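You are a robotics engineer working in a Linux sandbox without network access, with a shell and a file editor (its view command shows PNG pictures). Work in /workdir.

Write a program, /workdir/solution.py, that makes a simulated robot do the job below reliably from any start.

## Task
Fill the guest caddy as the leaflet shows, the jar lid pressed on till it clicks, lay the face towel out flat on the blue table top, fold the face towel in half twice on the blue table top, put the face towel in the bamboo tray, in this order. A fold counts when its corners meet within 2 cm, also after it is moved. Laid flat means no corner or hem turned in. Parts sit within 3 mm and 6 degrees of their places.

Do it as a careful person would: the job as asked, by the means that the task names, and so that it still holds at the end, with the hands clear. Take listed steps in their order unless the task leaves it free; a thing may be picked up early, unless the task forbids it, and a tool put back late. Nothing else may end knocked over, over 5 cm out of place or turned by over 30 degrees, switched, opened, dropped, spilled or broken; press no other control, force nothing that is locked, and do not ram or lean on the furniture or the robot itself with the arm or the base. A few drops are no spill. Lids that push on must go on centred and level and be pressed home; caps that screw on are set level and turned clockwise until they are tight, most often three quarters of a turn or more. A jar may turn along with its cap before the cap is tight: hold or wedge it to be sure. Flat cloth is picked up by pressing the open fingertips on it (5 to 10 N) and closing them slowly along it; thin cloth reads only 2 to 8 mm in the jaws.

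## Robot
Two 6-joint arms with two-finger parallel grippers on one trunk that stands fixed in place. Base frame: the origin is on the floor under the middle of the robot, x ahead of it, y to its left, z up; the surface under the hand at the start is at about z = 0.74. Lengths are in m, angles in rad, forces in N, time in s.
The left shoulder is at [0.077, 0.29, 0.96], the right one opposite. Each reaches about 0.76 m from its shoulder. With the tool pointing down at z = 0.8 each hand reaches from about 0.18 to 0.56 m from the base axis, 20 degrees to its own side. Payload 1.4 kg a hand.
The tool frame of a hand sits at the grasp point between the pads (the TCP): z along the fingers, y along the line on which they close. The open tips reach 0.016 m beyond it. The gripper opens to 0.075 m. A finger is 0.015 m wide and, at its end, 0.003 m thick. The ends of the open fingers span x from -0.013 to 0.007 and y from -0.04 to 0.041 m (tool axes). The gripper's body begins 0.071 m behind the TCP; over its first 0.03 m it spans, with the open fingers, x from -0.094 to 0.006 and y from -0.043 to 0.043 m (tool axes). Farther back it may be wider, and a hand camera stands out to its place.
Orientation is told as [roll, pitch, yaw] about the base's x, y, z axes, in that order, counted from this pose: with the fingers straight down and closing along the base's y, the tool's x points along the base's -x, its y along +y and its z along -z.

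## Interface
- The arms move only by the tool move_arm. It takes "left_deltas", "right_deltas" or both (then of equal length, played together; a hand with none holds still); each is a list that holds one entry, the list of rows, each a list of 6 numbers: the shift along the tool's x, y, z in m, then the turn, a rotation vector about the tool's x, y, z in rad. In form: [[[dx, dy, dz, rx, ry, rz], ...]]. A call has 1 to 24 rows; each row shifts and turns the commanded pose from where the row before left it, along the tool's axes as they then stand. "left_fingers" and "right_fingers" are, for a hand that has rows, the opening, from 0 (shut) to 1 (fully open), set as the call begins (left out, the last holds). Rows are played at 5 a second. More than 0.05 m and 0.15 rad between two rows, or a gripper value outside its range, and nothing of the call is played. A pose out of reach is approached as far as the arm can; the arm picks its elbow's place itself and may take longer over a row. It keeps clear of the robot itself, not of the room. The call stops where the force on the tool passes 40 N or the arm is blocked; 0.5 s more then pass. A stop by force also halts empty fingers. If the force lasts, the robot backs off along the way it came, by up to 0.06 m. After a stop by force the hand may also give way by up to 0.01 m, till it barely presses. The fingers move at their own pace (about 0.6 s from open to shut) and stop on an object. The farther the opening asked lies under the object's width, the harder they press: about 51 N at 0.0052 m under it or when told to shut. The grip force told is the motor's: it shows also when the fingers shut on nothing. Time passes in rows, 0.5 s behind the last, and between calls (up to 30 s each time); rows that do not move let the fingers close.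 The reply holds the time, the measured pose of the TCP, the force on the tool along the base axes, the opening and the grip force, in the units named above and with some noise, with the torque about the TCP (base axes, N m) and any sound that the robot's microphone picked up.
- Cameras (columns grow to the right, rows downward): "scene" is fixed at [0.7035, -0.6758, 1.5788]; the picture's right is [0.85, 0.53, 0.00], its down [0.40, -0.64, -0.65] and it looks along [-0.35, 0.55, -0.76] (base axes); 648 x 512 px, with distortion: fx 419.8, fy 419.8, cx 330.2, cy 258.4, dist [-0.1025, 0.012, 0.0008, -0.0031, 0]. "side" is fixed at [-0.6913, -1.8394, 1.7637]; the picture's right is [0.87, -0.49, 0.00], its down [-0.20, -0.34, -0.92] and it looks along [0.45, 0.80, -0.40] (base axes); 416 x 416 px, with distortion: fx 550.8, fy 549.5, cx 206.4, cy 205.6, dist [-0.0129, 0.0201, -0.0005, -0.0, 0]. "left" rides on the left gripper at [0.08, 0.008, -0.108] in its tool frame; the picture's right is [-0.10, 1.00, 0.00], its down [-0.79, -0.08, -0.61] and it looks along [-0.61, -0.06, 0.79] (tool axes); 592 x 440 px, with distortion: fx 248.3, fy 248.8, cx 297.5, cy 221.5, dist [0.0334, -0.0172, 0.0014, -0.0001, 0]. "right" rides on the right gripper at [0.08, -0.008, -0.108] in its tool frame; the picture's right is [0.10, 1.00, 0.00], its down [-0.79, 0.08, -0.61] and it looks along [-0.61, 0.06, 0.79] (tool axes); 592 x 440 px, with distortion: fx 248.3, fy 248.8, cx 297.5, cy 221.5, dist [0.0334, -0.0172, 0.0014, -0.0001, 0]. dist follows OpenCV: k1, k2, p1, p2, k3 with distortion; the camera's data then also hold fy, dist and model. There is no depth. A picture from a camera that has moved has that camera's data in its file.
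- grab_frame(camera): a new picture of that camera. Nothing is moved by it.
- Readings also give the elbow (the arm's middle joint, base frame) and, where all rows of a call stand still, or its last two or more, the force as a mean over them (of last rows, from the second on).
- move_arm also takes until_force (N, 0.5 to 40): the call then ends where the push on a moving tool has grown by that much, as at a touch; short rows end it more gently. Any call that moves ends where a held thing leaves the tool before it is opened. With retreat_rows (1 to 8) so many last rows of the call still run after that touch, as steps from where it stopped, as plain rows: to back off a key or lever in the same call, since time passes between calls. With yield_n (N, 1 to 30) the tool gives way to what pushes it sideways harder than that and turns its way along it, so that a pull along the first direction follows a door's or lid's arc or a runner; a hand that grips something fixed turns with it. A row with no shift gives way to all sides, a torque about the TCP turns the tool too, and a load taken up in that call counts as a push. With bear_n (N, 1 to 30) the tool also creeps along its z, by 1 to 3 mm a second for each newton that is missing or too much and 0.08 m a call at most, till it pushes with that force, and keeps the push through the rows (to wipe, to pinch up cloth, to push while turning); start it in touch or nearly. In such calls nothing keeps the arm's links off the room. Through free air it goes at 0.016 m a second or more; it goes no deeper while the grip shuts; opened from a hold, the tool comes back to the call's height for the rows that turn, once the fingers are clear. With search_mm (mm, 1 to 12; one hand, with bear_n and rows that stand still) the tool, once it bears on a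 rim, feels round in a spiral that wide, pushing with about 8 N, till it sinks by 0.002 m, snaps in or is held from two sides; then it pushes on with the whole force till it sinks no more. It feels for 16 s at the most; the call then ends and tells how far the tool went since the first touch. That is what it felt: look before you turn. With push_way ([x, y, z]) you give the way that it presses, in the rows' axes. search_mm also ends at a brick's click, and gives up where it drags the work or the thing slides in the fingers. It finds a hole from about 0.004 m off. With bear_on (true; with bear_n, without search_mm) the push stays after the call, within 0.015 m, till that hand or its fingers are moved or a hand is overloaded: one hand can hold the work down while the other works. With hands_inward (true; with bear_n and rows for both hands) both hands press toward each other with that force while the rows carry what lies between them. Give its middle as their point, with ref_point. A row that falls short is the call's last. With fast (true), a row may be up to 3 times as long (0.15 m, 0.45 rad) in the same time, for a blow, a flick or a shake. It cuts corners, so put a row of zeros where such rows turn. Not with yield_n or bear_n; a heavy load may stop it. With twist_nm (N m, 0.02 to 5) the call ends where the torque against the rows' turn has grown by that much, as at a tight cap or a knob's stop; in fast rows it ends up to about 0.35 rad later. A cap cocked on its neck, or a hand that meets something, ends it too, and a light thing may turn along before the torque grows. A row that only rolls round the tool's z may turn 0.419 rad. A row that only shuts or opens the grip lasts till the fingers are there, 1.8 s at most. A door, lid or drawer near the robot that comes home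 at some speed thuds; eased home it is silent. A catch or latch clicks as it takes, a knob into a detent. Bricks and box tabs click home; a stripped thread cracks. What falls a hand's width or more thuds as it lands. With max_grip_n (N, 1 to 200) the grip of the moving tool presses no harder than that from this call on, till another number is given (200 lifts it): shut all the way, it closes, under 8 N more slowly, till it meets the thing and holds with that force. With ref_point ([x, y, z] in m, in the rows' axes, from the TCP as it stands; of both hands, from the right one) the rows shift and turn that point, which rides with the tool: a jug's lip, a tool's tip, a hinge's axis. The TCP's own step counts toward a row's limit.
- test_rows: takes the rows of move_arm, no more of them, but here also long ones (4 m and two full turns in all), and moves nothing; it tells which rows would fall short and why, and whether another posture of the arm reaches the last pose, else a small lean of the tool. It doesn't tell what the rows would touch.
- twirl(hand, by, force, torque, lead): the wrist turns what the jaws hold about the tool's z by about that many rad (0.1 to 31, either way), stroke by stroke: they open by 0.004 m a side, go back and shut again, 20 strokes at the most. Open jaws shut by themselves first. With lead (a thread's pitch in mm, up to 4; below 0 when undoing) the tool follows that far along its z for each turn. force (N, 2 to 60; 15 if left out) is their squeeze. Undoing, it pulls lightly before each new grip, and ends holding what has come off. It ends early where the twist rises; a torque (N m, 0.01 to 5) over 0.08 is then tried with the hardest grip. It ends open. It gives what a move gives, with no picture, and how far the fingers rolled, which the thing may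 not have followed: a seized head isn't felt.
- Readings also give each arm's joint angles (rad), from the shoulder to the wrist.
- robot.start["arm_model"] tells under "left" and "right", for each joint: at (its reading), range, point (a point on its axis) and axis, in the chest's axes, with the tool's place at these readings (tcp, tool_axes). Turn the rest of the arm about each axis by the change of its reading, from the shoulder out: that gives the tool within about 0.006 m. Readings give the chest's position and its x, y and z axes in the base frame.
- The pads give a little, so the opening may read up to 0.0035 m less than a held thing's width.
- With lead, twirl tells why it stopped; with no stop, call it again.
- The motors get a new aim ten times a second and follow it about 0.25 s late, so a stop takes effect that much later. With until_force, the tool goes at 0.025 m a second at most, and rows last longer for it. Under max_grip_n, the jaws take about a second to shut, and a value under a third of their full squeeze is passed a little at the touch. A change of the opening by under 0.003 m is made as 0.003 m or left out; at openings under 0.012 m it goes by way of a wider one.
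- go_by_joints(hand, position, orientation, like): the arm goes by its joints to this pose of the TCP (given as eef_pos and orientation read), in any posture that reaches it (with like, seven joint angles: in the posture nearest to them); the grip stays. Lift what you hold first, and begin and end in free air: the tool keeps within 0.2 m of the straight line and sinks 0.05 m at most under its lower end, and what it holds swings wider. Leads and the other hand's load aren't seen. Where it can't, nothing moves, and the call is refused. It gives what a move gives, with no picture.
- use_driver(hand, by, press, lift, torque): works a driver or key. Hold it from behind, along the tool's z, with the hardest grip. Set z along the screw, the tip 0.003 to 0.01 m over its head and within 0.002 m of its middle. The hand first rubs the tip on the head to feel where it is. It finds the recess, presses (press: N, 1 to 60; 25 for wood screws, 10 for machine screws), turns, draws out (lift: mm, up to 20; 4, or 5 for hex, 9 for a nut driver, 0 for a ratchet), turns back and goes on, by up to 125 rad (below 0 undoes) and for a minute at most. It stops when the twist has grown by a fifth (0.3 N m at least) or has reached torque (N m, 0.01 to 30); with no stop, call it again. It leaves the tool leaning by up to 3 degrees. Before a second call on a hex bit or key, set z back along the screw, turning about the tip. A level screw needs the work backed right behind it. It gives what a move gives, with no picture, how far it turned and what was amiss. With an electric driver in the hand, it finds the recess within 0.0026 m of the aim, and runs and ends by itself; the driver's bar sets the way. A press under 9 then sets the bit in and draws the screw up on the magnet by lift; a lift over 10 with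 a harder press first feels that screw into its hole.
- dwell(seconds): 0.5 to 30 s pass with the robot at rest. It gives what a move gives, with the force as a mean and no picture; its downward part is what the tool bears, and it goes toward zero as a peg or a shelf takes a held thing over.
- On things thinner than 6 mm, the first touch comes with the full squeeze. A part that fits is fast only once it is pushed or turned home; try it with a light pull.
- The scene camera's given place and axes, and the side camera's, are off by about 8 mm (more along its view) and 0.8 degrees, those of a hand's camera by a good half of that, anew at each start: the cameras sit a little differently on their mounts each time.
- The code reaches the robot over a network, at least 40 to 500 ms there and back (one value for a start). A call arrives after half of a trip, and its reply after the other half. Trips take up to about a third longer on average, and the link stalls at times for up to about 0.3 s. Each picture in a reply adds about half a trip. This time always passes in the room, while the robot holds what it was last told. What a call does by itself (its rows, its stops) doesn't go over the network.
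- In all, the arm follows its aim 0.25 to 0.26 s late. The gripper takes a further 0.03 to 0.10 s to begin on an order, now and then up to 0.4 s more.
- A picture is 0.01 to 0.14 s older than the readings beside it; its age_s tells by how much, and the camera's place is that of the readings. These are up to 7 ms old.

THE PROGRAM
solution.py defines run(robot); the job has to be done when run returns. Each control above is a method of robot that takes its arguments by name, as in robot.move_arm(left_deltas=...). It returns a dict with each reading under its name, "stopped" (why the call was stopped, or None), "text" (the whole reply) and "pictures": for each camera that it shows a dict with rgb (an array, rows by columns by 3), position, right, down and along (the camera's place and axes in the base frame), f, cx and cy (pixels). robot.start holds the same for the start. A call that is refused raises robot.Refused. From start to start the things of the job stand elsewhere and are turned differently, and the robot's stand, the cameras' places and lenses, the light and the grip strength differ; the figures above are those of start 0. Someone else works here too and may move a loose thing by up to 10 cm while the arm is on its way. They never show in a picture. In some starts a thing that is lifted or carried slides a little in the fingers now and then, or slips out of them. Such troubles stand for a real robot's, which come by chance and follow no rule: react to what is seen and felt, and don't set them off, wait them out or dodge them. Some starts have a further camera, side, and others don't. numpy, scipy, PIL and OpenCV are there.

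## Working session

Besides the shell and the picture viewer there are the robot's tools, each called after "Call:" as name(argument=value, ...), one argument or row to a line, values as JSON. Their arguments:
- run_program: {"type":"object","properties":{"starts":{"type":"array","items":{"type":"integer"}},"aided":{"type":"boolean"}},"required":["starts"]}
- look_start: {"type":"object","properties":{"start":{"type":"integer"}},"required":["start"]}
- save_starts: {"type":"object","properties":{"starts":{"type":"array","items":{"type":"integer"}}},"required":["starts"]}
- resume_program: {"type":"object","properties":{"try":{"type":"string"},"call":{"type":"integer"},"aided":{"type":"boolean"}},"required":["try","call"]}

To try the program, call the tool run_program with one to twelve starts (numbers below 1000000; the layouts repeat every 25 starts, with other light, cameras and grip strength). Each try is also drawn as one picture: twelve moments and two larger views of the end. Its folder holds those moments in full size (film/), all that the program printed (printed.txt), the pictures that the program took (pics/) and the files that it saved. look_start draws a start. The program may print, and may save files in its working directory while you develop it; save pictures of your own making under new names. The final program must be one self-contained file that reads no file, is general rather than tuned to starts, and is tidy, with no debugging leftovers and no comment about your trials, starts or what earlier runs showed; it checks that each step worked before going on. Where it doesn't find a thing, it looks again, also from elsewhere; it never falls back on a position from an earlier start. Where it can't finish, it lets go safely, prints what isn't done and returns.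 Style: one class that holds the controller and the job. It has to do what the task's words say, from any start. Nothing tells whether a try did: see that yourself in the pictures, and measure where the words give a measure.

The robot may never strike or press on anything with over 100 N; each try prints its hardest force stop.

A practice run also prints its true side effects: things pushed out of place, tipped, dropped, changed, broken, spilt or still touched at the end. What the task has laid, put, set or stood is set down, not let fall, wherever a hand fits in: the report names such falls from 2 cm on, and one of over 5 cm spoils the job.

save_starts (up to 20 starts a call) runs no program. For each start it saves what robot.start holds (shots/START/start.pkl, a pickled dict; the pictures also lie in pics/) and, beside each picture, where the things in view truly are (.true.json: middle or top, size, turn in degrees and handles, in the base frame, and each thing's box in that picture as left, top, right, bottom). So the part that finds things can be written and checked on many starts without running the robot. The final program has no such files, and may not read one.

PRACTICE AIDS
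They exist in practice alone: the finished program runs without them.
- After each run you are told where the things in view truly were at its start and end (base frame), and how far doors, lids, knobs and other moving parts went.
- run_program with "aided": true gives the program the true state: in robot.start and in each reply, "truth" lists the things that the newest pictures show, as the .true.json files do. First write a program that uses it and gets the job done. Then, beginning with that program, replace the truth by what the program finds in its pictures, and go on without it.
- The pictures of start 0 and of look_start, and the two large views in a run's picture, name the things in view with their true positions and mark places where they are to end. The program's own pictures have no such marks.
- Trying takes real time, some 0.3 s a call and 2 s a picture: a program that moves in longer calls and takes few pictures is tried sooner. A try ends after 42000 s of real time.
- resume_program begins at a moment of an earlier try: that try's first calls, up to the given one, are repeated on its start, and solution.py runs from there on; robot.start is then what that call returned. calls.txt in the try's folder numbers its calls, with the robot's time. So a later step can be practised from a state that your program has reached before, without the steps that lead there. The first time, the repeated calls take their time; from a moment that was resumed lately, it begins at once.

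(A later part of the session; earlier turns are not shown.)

View /workdir/view/a.png

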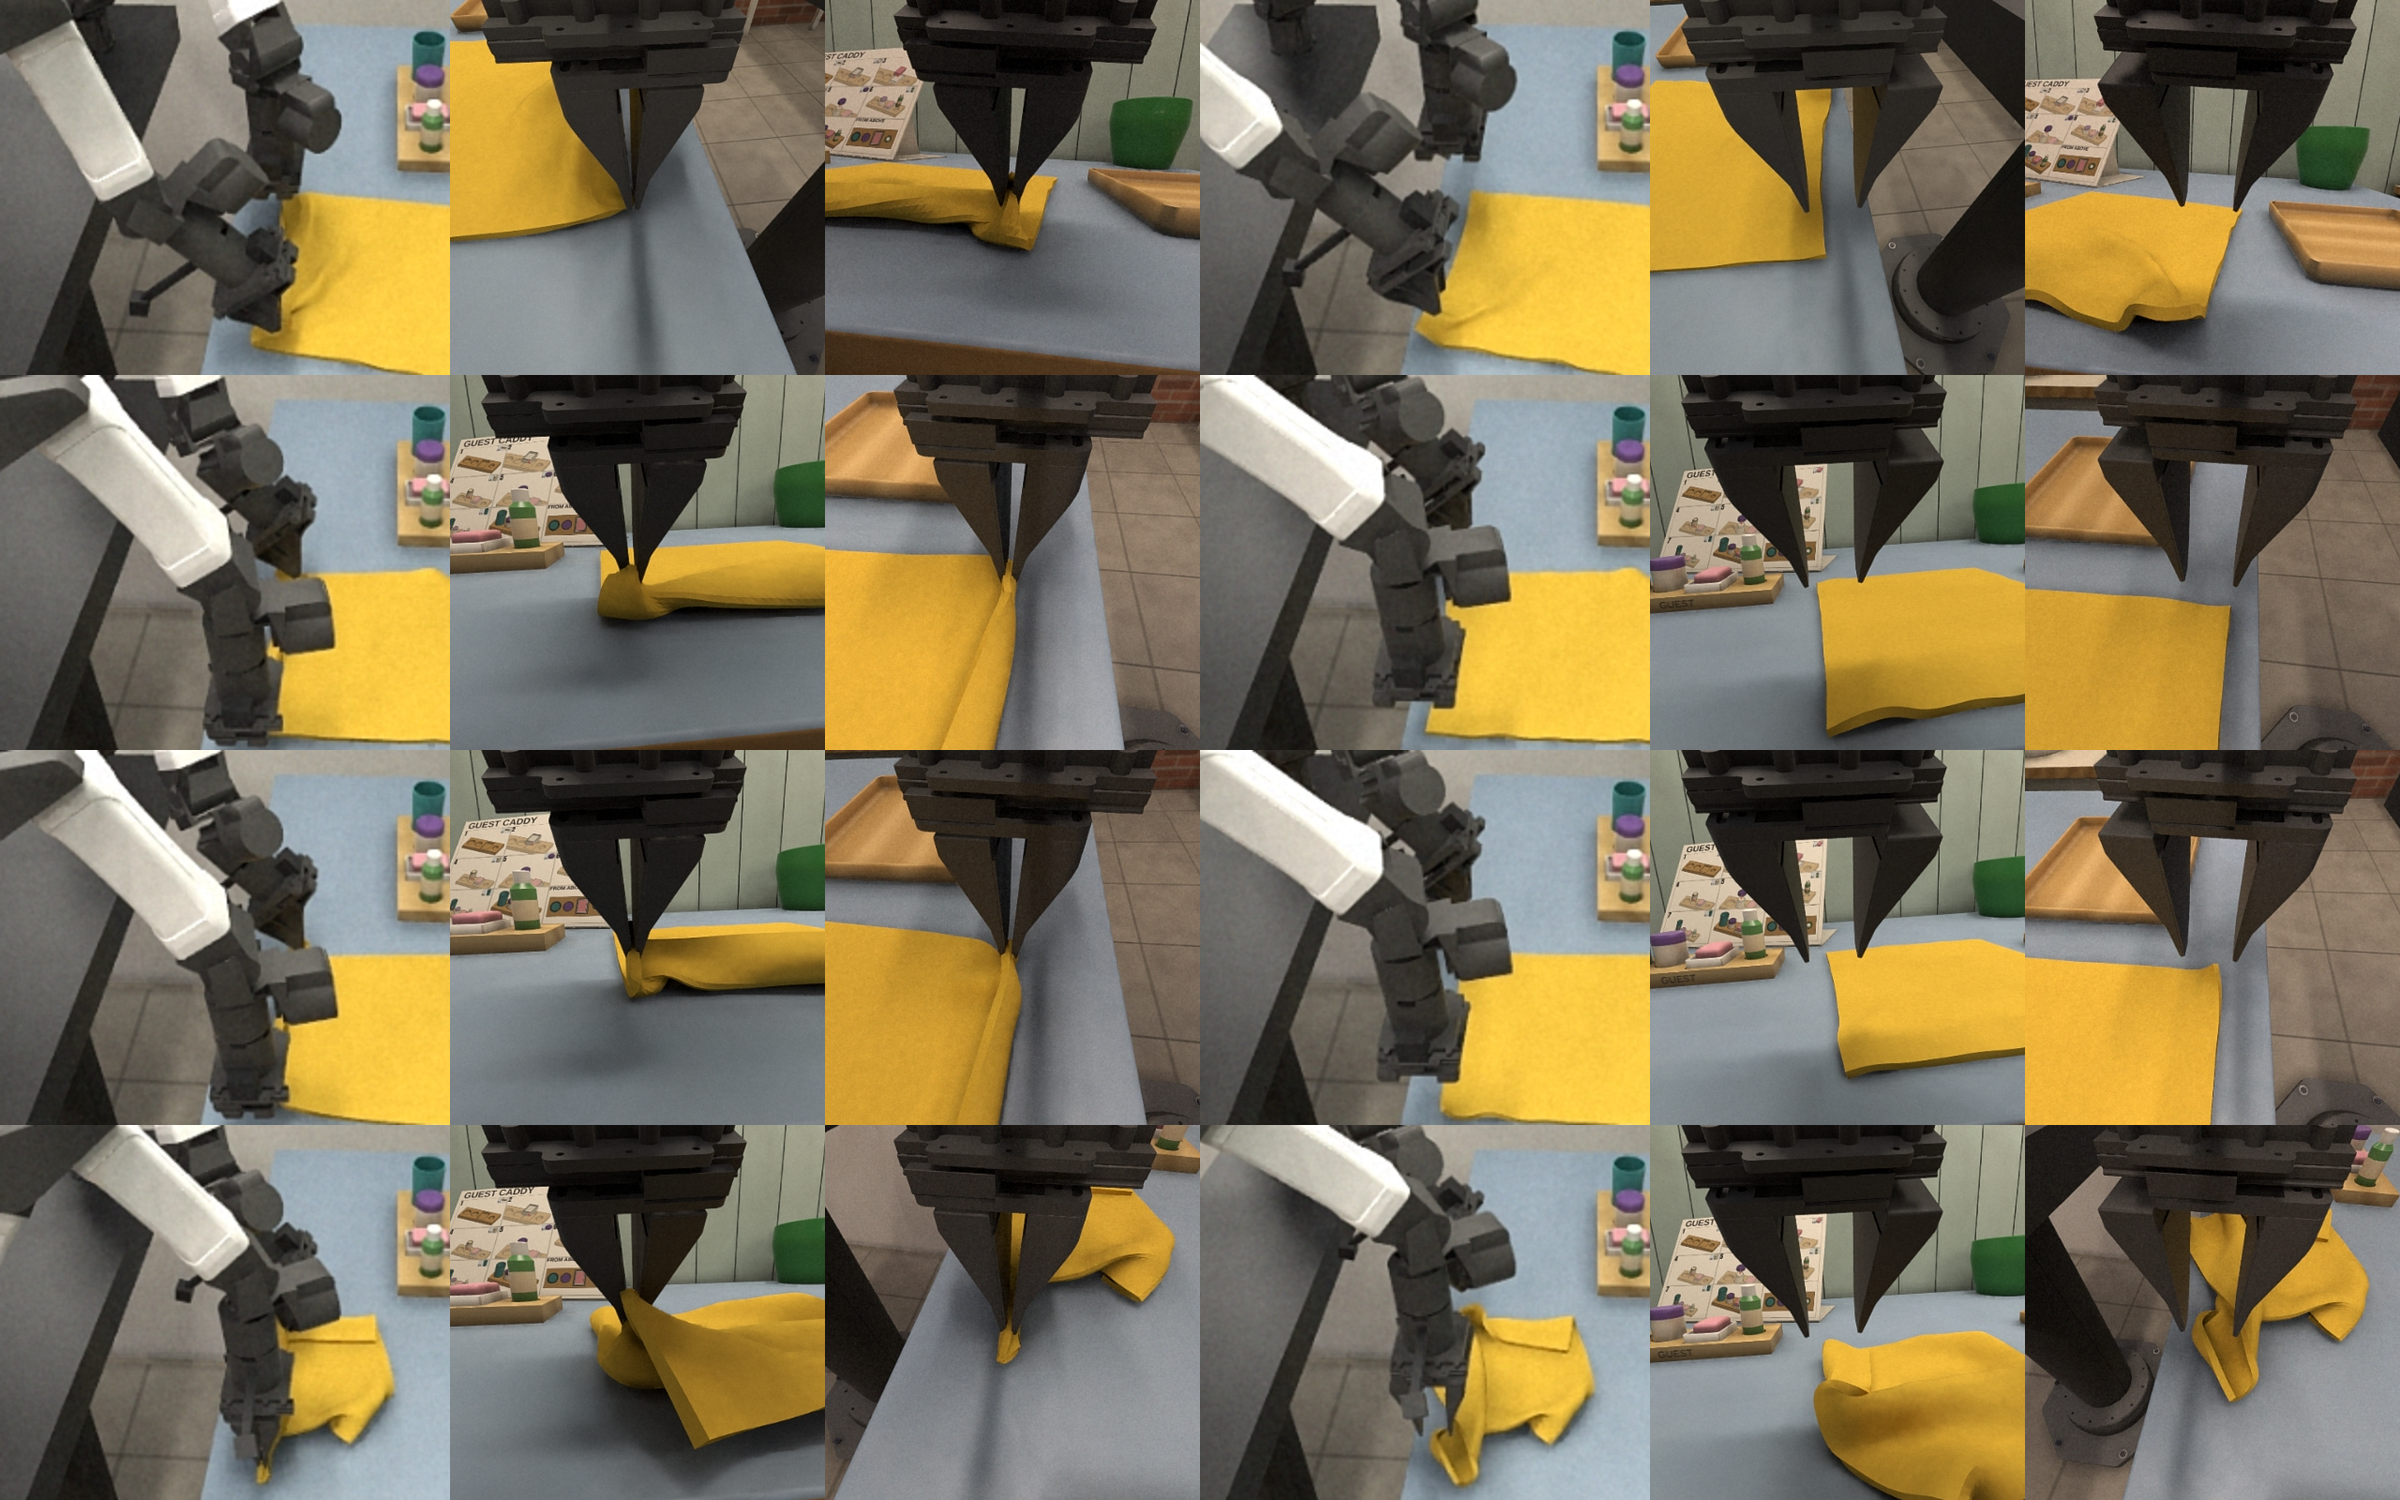

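```bash
cd /workdir && cp dev/src_081/35_cloth.py dev/src_081/70_towel.py src/ && python - <<'E'
import sys; sys.path.insert(0,'dev')
from ed import edit
edit('src/70_towel.py',
("""        return spot and Record(**vars(spot), outward=-0.018 * across)
""","""        return spot and Record(**vars(spot), outward=-0.018 * across)

    def curled_spot(self, hand, corner):
        \"\"\"The same for a hand that holds the side of a towel that is turned over.  The corner is
        then curled back over the cloth; the hand leans and draws back, so that it rolls open.\"\"\"
        ahead = yawed(heading(corner.inward) + SIDE[hand] * np.pi / 4)[:2, 0]
        across = -SIDE[hand] * turned_left(ahead)
        tip = at(corner.xy + 0.062 * ahead + (0.014 + BITE) * across, TABLE + 0.02)
        for pitch in (0.7, 0.5, 0.3, 0.0):
            spots = [self.spot(hand, [corner], tip - at(back * ahead, 0.0), heading(ahead),
                               opening=0.025, pitches=[pitch]) for back in (0.0, 0.04)]
            if all(spots):
                return Record(**{**vars(spots[0]), "cost": 0.7 - pitch},
                              outward=-0.03 * ahead - 0.008 * across)
        return None
"""),
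("""                    put = take and self.put_spot(hand, goal, twist)
""","""                    put = take and (self.curled_spot(hand, goal) if over and twist == 0.8
                                    else self.put_spot(hand, goal, twist))
"""))
E
grep -n 'self.park' src/*.py; cd dev; grep -E 'PARTS|STOP|TROUBLE|Towel|LAY|STEP' ../runs/081_start812/log.txt | cut -c1-220 | head -70; python - <<'E'
from lib import *
D=pickle.load(open('/workdir/runs/081_start812/log.pkl','rb')); last=None
for i,(n,kw,r) in enumerate(D['calls']):
    for t in r.get('truth') or []:
        if t.get('name')=='lotion bottle':
            c=np.array(t['centre'])
            if last is None or norm(c-last)>.002: print(i+1,n,c,{k:v for k,v in t.items() if 'tilt' in k})
            last=c
E
```

```text
src/57_plan.py:94:                self.park("left")
src/70_towel.py:9:            self.park(OTHER[hand])
src/70_towel.py:172:        self.park(*set(HANDS) - set(spots))
src/70_towel.py:207:        self.park("left")
src/70_towel.py:505:        self.park("left")
src/90_job.py:9:        self.park("right")
src/90_job.py:26:            self.park(*HANDS)
[133 201] PARTS ['dish [0.0, 1.5, 0.0] yaw 0 tilt 0', 'soap [0.0, -0.5, 0.0] yaw 0 tilt 0', 'jar [0.0, 0.5, 0.0] yaw -54 tilt 0', 'lid [0.0, 0.5, -0.5] yaw 60 tilt 0', 'bottle [0.0, 0.5, 0.0] yaw 74 tilt 0', 'mug [-1.0, 
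[140 215] LAY {'left': ([571, 25], [-1.35, 0.6, 0.0], [-1.59, 0.0]), 'right': ([558, -138], [0.36, 0.3, 0.0], [-0.01, 0.0])}
[142 223] TROUBLE lay the towel is not where it was seen
[143 223] STEP down 
[153 240] STEP tug (0.05,)
[162 259] STEP down 
[176 286] LAY {'left': ([355, 1], [1.48, -0.6, 0.0], [1.56, -0.4]), 'right': ([258, -162], [1.73, 0.0, 0.0], [1.59, 0.0])}
[211 354] LAY {'left': ([308, 98], [-0.74, 0.0, 0.0], [-1.59, 0.0]), 'right': ([593, 10], [0.86, 0.6, 0.0], [-0.01, 0.0])}
[239 418] LAY {'left': ([315, 115], [-0.18, 0.0, 0.0], [-1.59, 0.0]), 'right': ([539, -5], [1.0, 0.45, 0.0], [-0.01, 0.0])}
[247 434] STOP stopped in row 3 (left hand): the held thing left the tool; the commanded pose is now the measured one
[275 488] STEP tug (0.36, 0.075)
[278 498] TROUBLE in travel the left hand cannot reach [0.577 0.012 0.814]
[278 498] TROUBLE tug the left hand cannot reach [0.577 0.012 0.814]
[279 498] STEP down 
[289 516] STEP tug (0.36, 0.075)
[301 535] STEP down 
[314 563] LAY {'left': ([391, 109], [-1.28, 0.0, 0.0], [-1.59, 0.0]), 'right': ([555, -108], [0.54, 0.3, 0.0], [-0.01, 0.0])}
[342 622] LAY {'left': ([491, -53], [-1.07, 0.45, 0.0], [0.01, 0.0]), 'right': ([294, -155], [0.81, 0.0, 0.0], [1.59, 0.0])}
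[369 682] LAY {'left': ([483, 105], [-1.47, 0.0, 0.0], [-1.59, 0.0]), 'right': ([492, -157], [-1.64, 0.0, 0.0], [-1.56, 0.0])}
[396 742] STEP f1 
[417 783] STEP f2 
[441 815] STEP tray 
[468 859] STEP tug (0.36, 0.075)
[477 881] STEP down 
[489 904] LAY {'left': ([547, -67], [-1.42, 0.7, 0.0], [0.01, 0.0]), 'right': ([319, -163], [-0.72, 0.0, 0.0], [1.59, 0.0])}
[506 932] STOP stopped in row 11 (left hand): the held thing left the tool; the commanded pose is now the measured one
[506 932] TROUBLE lay stopped in row 11 (left hand): the held thing left the tool; the commanded pose is now the measured one
[507 932] STEP down 
[519 954] LAY {'left': ([452, 80], [1.71, -0.4, 0.0], [1.56, -0.4]), 'right': ([575, -7], [0.86, 0.6, 0.0], [-0.01, 0.0])}
[556 1013] TROUBLE lay missed the towel
[557 1013] STEP down 
[566 1025] STEP tug (0.36, 0.075)
[578 1047] STEP down 
[591 1076] LAY {'left': ([276, 27], [-0.52, 0.0, 0.0], [-1.59, 0.0]), 'right': ([471, -134], [1.35, 0.0, 0.0], [-0.01, 0.0])}
[622 1140] LAY {'left': ([308, 112], [-0.25, 0.0, 0.0], [-1.59, 0.0]), 'right': ([489, -51], [0.42, 0.15, 0.0], [-0.01, 0.0])}
[650 1198] LAY {'left': ([534, 83], [1.44, 0.0, 0.0], [1.56, -0.4]), 'right': ([495, -184], [1.42, 0.0, 0.0], [1.59, 0.0])}
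[681 1263] STEP f1 
[704 1309] STEP tug (0.36, 0.075)
[713 1327] STOP stopped in row 2 (right hand): the held thing left the tool; the commanded pose is now the measured one
[721 1338] STOP stopped in row 2 (right hand): the held thing left the tool; the commanded pose is now the measured one
[731 1354] STEP down 
[746 1387] LAY {'left': ([439, 33], [-0.74, 0.0, 0.0], [0.01, 0.0]), 'right': ([304, -129], [0.22, 0.0, 0.0], [1.59, 0.0])}
[777 1453] LAY {'left': ([425, 104], [1.65, -0.2, 0.0], [1.56, -0.4]), 'right': ([441, -142], [1.9, 0.0, 0.0], [1.59, 0.0])}
[804 1509] LAY {'left': ([494, -57], [-0.75, 0.45, 0.0], [0.01, 0.0]), 'right': ([283, -164], [-0.2, 0.0, 0.0], [1.59, 0.0])}
[829 1562] LAY {'left': ([487, 129], [-1.33, 0.0, 0.0], [-1.59, 0.0]), 'right': ([537, -132], [1.72, 0.0, 0.0], [1.59, 0.0])}
[856 1620] STEP f1 
[878 1663] STEP f2 
[907 1708] STEP tug (0.36, 0.075)
[917 1725] STEP down 
    J.do_job(); rel(J, 'END'); log('PARTS', [n + in_seat(J, n)[1:] for n in SEATS])
    if _T[0] > T_END + 130 * (STEP[0] in ('f1', 'f2', 'tray')): raise SystemError('limit')
1 move_arm [0.35 0.25 0.78] {'tilt': 0}
106 move_arm [0.35 0.25 0.8 ] {'tilt': 0}
107 move_arm [0.48 0.24 0.82] {'tilt': 0}
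109 move_arm [0.48 0.24 0.81] {'tilt': 0}
111 move_arm [0.48 0.24 0.81] {'tilt': 0}
112 move_arm [0.48 0.25 0.79] {'tilt': 0}
534 move_arm [0.49 0.26 0.8 ] {'tilt': 27}
```

```bash
cd /workdir/dev; awk -F'[][ ]' '$2>=517 && $2<=560' ../runs/081_start812/log.txt | cut -c1-260; python - <<'E'
from lib import *
D=pickle.load(open('/workdir/runs/081_start812/log.pkl','rb'))
for i in range(518,538):
    n,kw,r=D['calls'][i]
    print(i+1,n,kw.get('camera',''),[k for k in kw if 'deltas' in k],len(kw.get('left_deltas',[[]])[0]),np.array(r.get('left_eef_pos',[0])),np.array(r.get('left_orientation',[0])),np.array(r.get('left_wrist_force',[0])),[ (t['tilt']) for t in r.get('truth') or [] if t['name']=='lotion bottle'])
E
```

```text
[519 954] look [[459, 25, 743], [576, -29, 747], [501, 30, 747], [432, -19, 743]] open 0.25 near [42, 95, 42, 52] wide 144 [75.0, 74.6] []
[519 954] see_towel neat [] seen 1.00 area 0.0197 [[437, 105], [459, -27], [643, 6], [599, 98]] sides [133, 187, 102, 162] missing [12, 7, 26, 14] misfit 18 rag [33, 38, 37] hems [1.7, 1.9, 2.5]
[519 954] LAY {'left': ([452, 80], [1.71, -0.4, 0.0], [1.56, -0.4]), 'right': ([575, -7], [0.86, 0.6, 0.0], [-0.01, 0.0])}
[556 1013] TROUBLE lay missed the towel
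[557 1013] lay.end [[454, 20, 743], [546, 8, 751], [474, 60, 743], [469, -59, 743]] open 0.29 near [45, 89, 45, 80] wide 119 [75.0, 42.1] []
[557 1013] STEP down 
[560 1016] down.end [[454, 20, 743], [546, 8, 751], [474, 60, 743], [469, -59, 743]] open 0.29 near [45, 89, 45, 80] wide 119 [42.0, 42.1] []
519 grab_frame scene [] 0 [0] [0] [0] [0]
520 move_arm  ['left_deltas', 'right_deltas'] 24 [0.45 0.08 0.83] [-0.12  0.39  1.38] [-0.4  0.5  1. ] [0]
521 move_arm  ['left_deltas', 'right_deltas'] 2 [0.45 0.08 0.82] [-0.02  0.42  1.64] [-3.9  1.4  1.1] [0]
522 grab_frame left [] 0 [0] [0] [0] [0]
523 grab_frame right [] 0 [0] [0] [0] [0]
524 move_arm  ['left_deltas', 'right_deltas'] 2 [0.45 0.08 0.79] [-0.03  0.42  1.64] [0.7 0.2 1.4] [0]
525 move_arm  ['left_deltas'] 3 [0.45 0.08 0.79] [-0.03  0.41  1.64] [ 0.7 -0.4  0.6] [0]
526 move_arm  ['right_deltas'] 0 [0.45 0.08 0.79] [-0.03  0.41  1.64] [ 1.4 -0.1  1.3] [0]
527 move_arm  ['right_deltas'] 0 [0.45 0.08 0.79] [-0.02  0.41  1.64] [1.2 1.3 1.2] [0]
528 move_arm  ['left_deltas', 'right_deltas'] 8 [0.45 0.09 0.76] [-0.05  0.42  1.62] [0.  0.6 8.4] [0]
529 move_arm  ['left_deltas', 'right_deltas'] 3 [0.46 0.08 0.76] [-0.08  0.43  1.61] [0.6 0.6 7. ] [0]
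530 move_arm  ['left_deltas', 'right_deltas'] 3 [0.45 0.08 0.78] [-0.04  0.43  1.64] [ 0.  -0.1 -3.7] [0]
531 move_arm  ['right_deltas'] 0 [0.45 0.08 0.78] [-0.04  0.43  1.64] [ 0.5  0.2 -3.3] [0]
532 move_arm  ['right_deltas'] 0 [0.45 0.08 0.78] [-0.04  0.43  1.64] [ 0.7  0.  -1.9] [0]
533 move_arm  ['left_deltas', 'right_deltas'] 3 [0.45 0.11 0.8 ] [-0.04  0.42  1.63] [ 4.8 -1.6 -2.9] [0]
534 move_arm  ['left_deltas'] 13 [0.29 0.42 0.99] [-0.02 -0.06  0.23] [ 1.9  1.6 -0.6] [27]
535 move_arm  ['right_deltas'] 0 [0.29 0.42 0.99] [-0.02 -0.07  0.23] [ 0.8 -0.4 -1.5] [27]
536 grab_frame right [] 0 [0] [0] [0] [27]
537 move_arm  ['right_deltas'] 0 [0.29 0.42 0.99] [-0.02 -0.07  0.23] [ 1.1  0.  -1.6] [27]
538 grab_frame right [] 0 [0] [0] [0] [27]
```

```bash
cd /workdir/dev; cat ../src/37_body.py | sed -n 1,75p; grep -n "def job_at" -A12 lib.py; python - <<'E'
from lib import *
r='081_start812'; D=run_log(r); S=states(r); J=job_at(D,S,523)
for k in (521,524,528,530,532,533):
    J.reading=D['calls'][k-1][2]
    p,ax=J.pose('left'); names=[n for n in J.things]
    print(k,p,J.attitude('left'),dict(zip(names,(gaps(hand_points(p,ax,.042),J.solids())*1000).round())))
print(J.things['bottle'].p, J.heap and (J.heap.p,J.heap.half) if hasattr(J.heap,'p') else vars(J.heap))
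goals={'left':J.rest_pose('left')}
for paths in J.ways(goals):
    print(J.leeway(paths,OPENING),[p for p,a in paths['left']])
    rt=J.routes(paths,.02)['left']
    print([int(1000*gaps(hand_points(*forward(J.true_arm('left'),q)[:2],OPENING),[solid_of('bottle',J.things['bottle'])]).min()) for q in rt][:14])
print(np.array(D['calls'][533][1]['left_deltas'][0]).round(3)[:5])
E
```

```text
# ---------------------------------------------------------------------------- keeping clear

TIP = np.array([0.001, 0.0, 0.016])   # middle of the fingers' ends, in the tool frame
PAD = np.array([-0.002, 0.0, 0.016])  # where the pads take a part, at their ends


def block(x, y, z, step=0.018):
    """Points all over a box, given by its ranges."""
    lines = [np.linspace(low, high, int((high - low) / step) + 2) for low, high in (x, y, z)]
    return np.array(list(product(*lines)))


HAND_BODY = np.vstack([
    block((-0.094, 0.007), (-0.046, 0.046), (-0.1, -0.06)),
    block((-0.076, -0.012), (-0.032, 0.032), (-0.22, -0.1), 0.03),
    block((-0.022, 0.022), (-0.03, 0.03), (-0.025, 0.0), 0.015) @ rot([0.0, 0.66, 0.0])
    + [0.08, 0.0, -0.108],
    block((0.0, 0.055), (-0.012, 0.012), (-0.145, -0.115))])
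# Cuts through a finger: z, how far its front stands out along -x, and its thickness.
FINGER_CUTS = [(0.016, 0.006, 0.003), (0.008, 0.014, 0.0045), (-0.004, 0.026, 0.007),
               (-0.014, 0.037, 0.011), (-0.024, 0.048, 0.015), (-0.035, 0.062, 0.025),
               (-0.045, 0.075, 0.035), (-0.06, 0.094, 0.035)]
FINGER = np.vstack([block((-front, 0.008), (0.0, thick), (z, z), 0.01)
                    for z, front, thick in FINGER_CUTS])


def hand_points(p, axes, opening):
    finger = FINGER + [0.0, opening / 2, 0.0]
    return np.vstack([HAND_BODY, finger, finger * [1, -1, 1]]) @ axes.T + p


def hand_mask(view, opening):
    """Where the view's own hand hides the room."""
    canvas, level = np.zeros_like(view.dark), FINGER[:, 2]
    pieces = [FINGER[(level <= low[0]) & (level >= high[0])] + [0.0, opening / 2, 0.0]
              for low, high in zip(FINGER_CUTS, FINGER_CUTS[1:])]
    draw_bodies(canvas, view, pieces + [piece * [1, -1, 1] for piece in pieces]
                + [block((-0.094, 0.007), (-0.075, 0.075), (-0.1, -0.06), 0.2)],
                view.tcp, view.tool)
    thick = cv2.morphologyEx(view.dark, cv2.MORPH_OPEN, np.ones((25, 25), np.uint8))
    thick[:len(thick) // 2] = 0
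    return (cv2.dilate(canvas, np.ones((13, 13), np.uint8)) & view.dark
            | cv2.erode(canvas, np.ones((9, 9), np.uint8)) | thick)


def solid(p, axes, size, corner=0.0):
    """A box with rounded upright edges; p is the middle of its foot, size as for a shape."""
    return Record(middle=p + axes[:, 2] * size[2] / 2, axes=axes, corner=corner,
                  half=np.array([size[0] - corner, size[1] - corner, size[2] / 2]))


def solid_of(name, thing):
    size = SHAPES[name].size
    return solid(thing.p, thing.axes, size, 0.0 if SHAPES[name].period else size[0])


def gaps(points, solids):
    """The least distance from the points to each of the solids; below zero inside it."""
    least = []
    for box in solids:
        out = np.abs((points - box.middle) @ box.axes) - box.half
        aside = norm(np.maximum(out[:, :2], 0)) + np.minimum(out[:, :2].max(1), 0) - box.corner
        out = np.column_stack([aside, out[:, 2]])
        least.append((norm(np.maximum(out, 0)) + np.minimum(out.max(1), 0)).min())
    return np.array(least or [np.inf])


def body_gap(arm, q, opening):
    """The gap between a hand and the robot's stand, its trunk and its own upper arm."""
    p, axes, joints, _ = forward(arm, q)
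    upper = resampled(np.vstack([joints[0] - 0.05 * UP, joints[:3]]), 0.02, closed=False)[0]
    return min(cdist(HAND_BODY @ axes.T + p, upper).min() - 0.055,
               gaps(hand_points(p, axes, opening), [STAND, TRUNK]).min())
63:def job_at(D,S,k):
64-    "the job as it was just before grab_frame call k, with a robot that returns that picture"
65-    J=GuestCaddyJob.__new__(GuestCaddyJob); vars(J).update(pickle.loads(S[k])); J.robot=Fake(D['start']); J.robot.r=D['calls'][k-1][2]; J.robot.reading=J.reading
66-    if 'arms' not in D: D['arms']=GuestCaddyJob(J.robot).arms
67-    J.arms=D['arms']; vars(J).setdefault('sag',dict.fromkeys(HANDS,np.zeros(6))); vars(J).setdefault('had_mishap',False); vars(J).setdefault('shifted',[]); vars(J).setdefault('lag',dict.fromkeys(HANDS,LAG)); return J
68-def restore(r,call,D=None):
69-    D=D or run_log(r); J=job_at(D,states(r),call)
70-    return J,D['calls'][call-1][1]['camera'],J.robot.r
71-def overlay(J,v,s=2,crop=(0,300)):
72-    o=big(v,s)
73-    for n,t in J.things.items():
74-        if n in J.held: g=J.held[n]; t=Record(p=v.tcp+v.tool@g.p,axes=v.tool@g.axes)
75-        if overlap(v,n,v.dark.astype(np.float32),v.dark*0,t.p,t.axes)[1]<.05: continue
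521 [0.45 0.09 0.81] [ 1.71 -0.4   0.  ] {'caddy': np.float64(69.0), 'tray': np.float64(290.0), 'dish': np.float64(97.0), 'soap': np.float64(97.0), 'jar': np.float64(148.0), 'lid': np.float64(145.0), 'bottle': np.float64(22.0), 'mug': np.float64(191.0)}
524 [0.45 0.09 0.79] [ 1.71 -0.4  -0.  ] {'caddy': np.float64(46.0), 'tray': np.float64(287.0), 'dish': np.float64(85.0), 'soap': np.float64(88.0), 'jar': np.float64(140.0), 'lid': np.float64(136.0), 'bottle': np.float64(13.0), 'mug': np.float64(188.0)}
528 [0.45 0.09 0.76] [ 1.71 -0.4  -0.02] {'caddy': np.float64(18.0), 'tray': np.float64(277.0), 'dish': np.float64(74.0), 'soap': np.float64(76.0), 'jar': np.float64(132.0), 'lid': np.float64(131.0), 'bottle': np.float64(9.0), 'mug': np.float64(186.0)}
530 [0.45 0.09 0.78] [ 1.71 -0.41 -0.01] {'caddy': np.float64(33.0), 'tray': np.float64(283.0), 'dish': np.float64(82.0), 'soap': np.float64(84.0), 'jar': np.float64(137.0), 'lid': np.float64(134.0), 'bottle': np.float64(12.0), 'mug': np.float64(189.0)}
532 [0.45 0.09 0.78] [ 1.71 -0.41 -0.01] {'caddy': np.float64(32.0), 'tray': np.float64(283.0), 'dish': np.float64(81.0), 'soap': np.float64(84.0), 'jar': np.float64(137.0), 'lid': np.float64(134.0), 'bottle': np.float64(12.0), 'mug': np.float64(189.0)}
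533 [0.45 0.11 0.8 ] [ 1.71 -0.4  -0.01] {'caddy': np.float64(46.0), 'tray': np.float64(315.0), 'dish': np.float64(65.0), 'soap': np.float64(65.0), 'jar': np.float64(116.0), 'lid': np.float64(112.0), 'bottle': np.float64(-6.0), 'mug': np.float64(161.0)}
[0.48 0.24 0.75] {'middle': array([0.54, 0.03, 0.76]), 'axes': array([[1., 0., 0.],
       [0., 1., 0.],
       [0., 0., 1.]]), 'corner': 0.0, 'half': array([0.1 , 0.07, 0.02])}
0.001298201641609837 [array([0.29, 0.42, 0.99])]
[-6, -8, -2, 1, 5, 6, 7, 17, 28, 44, 61, 79, 98, 117]
0.004 [array([0.45, 0.11, 0.82]), array([0.29, 0.42, 0.99]), array([0.29, 0.42, 0.99])]
[-6, 0, 1, 8, 14, 20, 21, 21, 24, 33, 43, 56, 71, 87]
0.004 [array([0.45, 0.11, 0.86]), array([0.29, 0.42, 0.99]), array([0.29, 0.42, 0.99])]
[-6, 0, 9, 25, 41, 45, 48, 50, 49, 48, 54, 61, 70, 82]
0.004 [array([0.45, 0.11, 0.9 ]), array([0.29, 0.42, 0.99]), array([0.29, 0.42, 0.99])]
[-6, 0, 12, 29, 46, 62, 78, 81, 81, 79, 76, 78, 83, 89]
0.004 [array([0.45, 0.11, 0.95]), array([0.29, 0.42, 0.99]), array([0.29, 0.42, 0.99])]
[-6, 0, 15, 35, 53, 71, 89, 108, 127, 126, 122, 117, 114, 114]
0.004 [array([0.45, 0.11, 1.  ]), array([0.29, 0.42, 1.  ]), array([0.29, 0.42, 0.99])]
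[-6, 0, 14, 33, 50, 67, 85, 103, 121, 139, 157, 175, 171, 163]
[[-0.03 -0.01 -0.03  0.03 -0.06  0.12]
 [-0.02 -0.01 -0.03  0.03 -0.03  0.12]
 [-0.02  0.01 -0.03  0.   -0.04  0.11]
 [-0.02  0.01 -0.02 -0.   -0.04  0.11]
 [-0.02  0.02 -0.02 -0.01 -0.03  0.11]]
```

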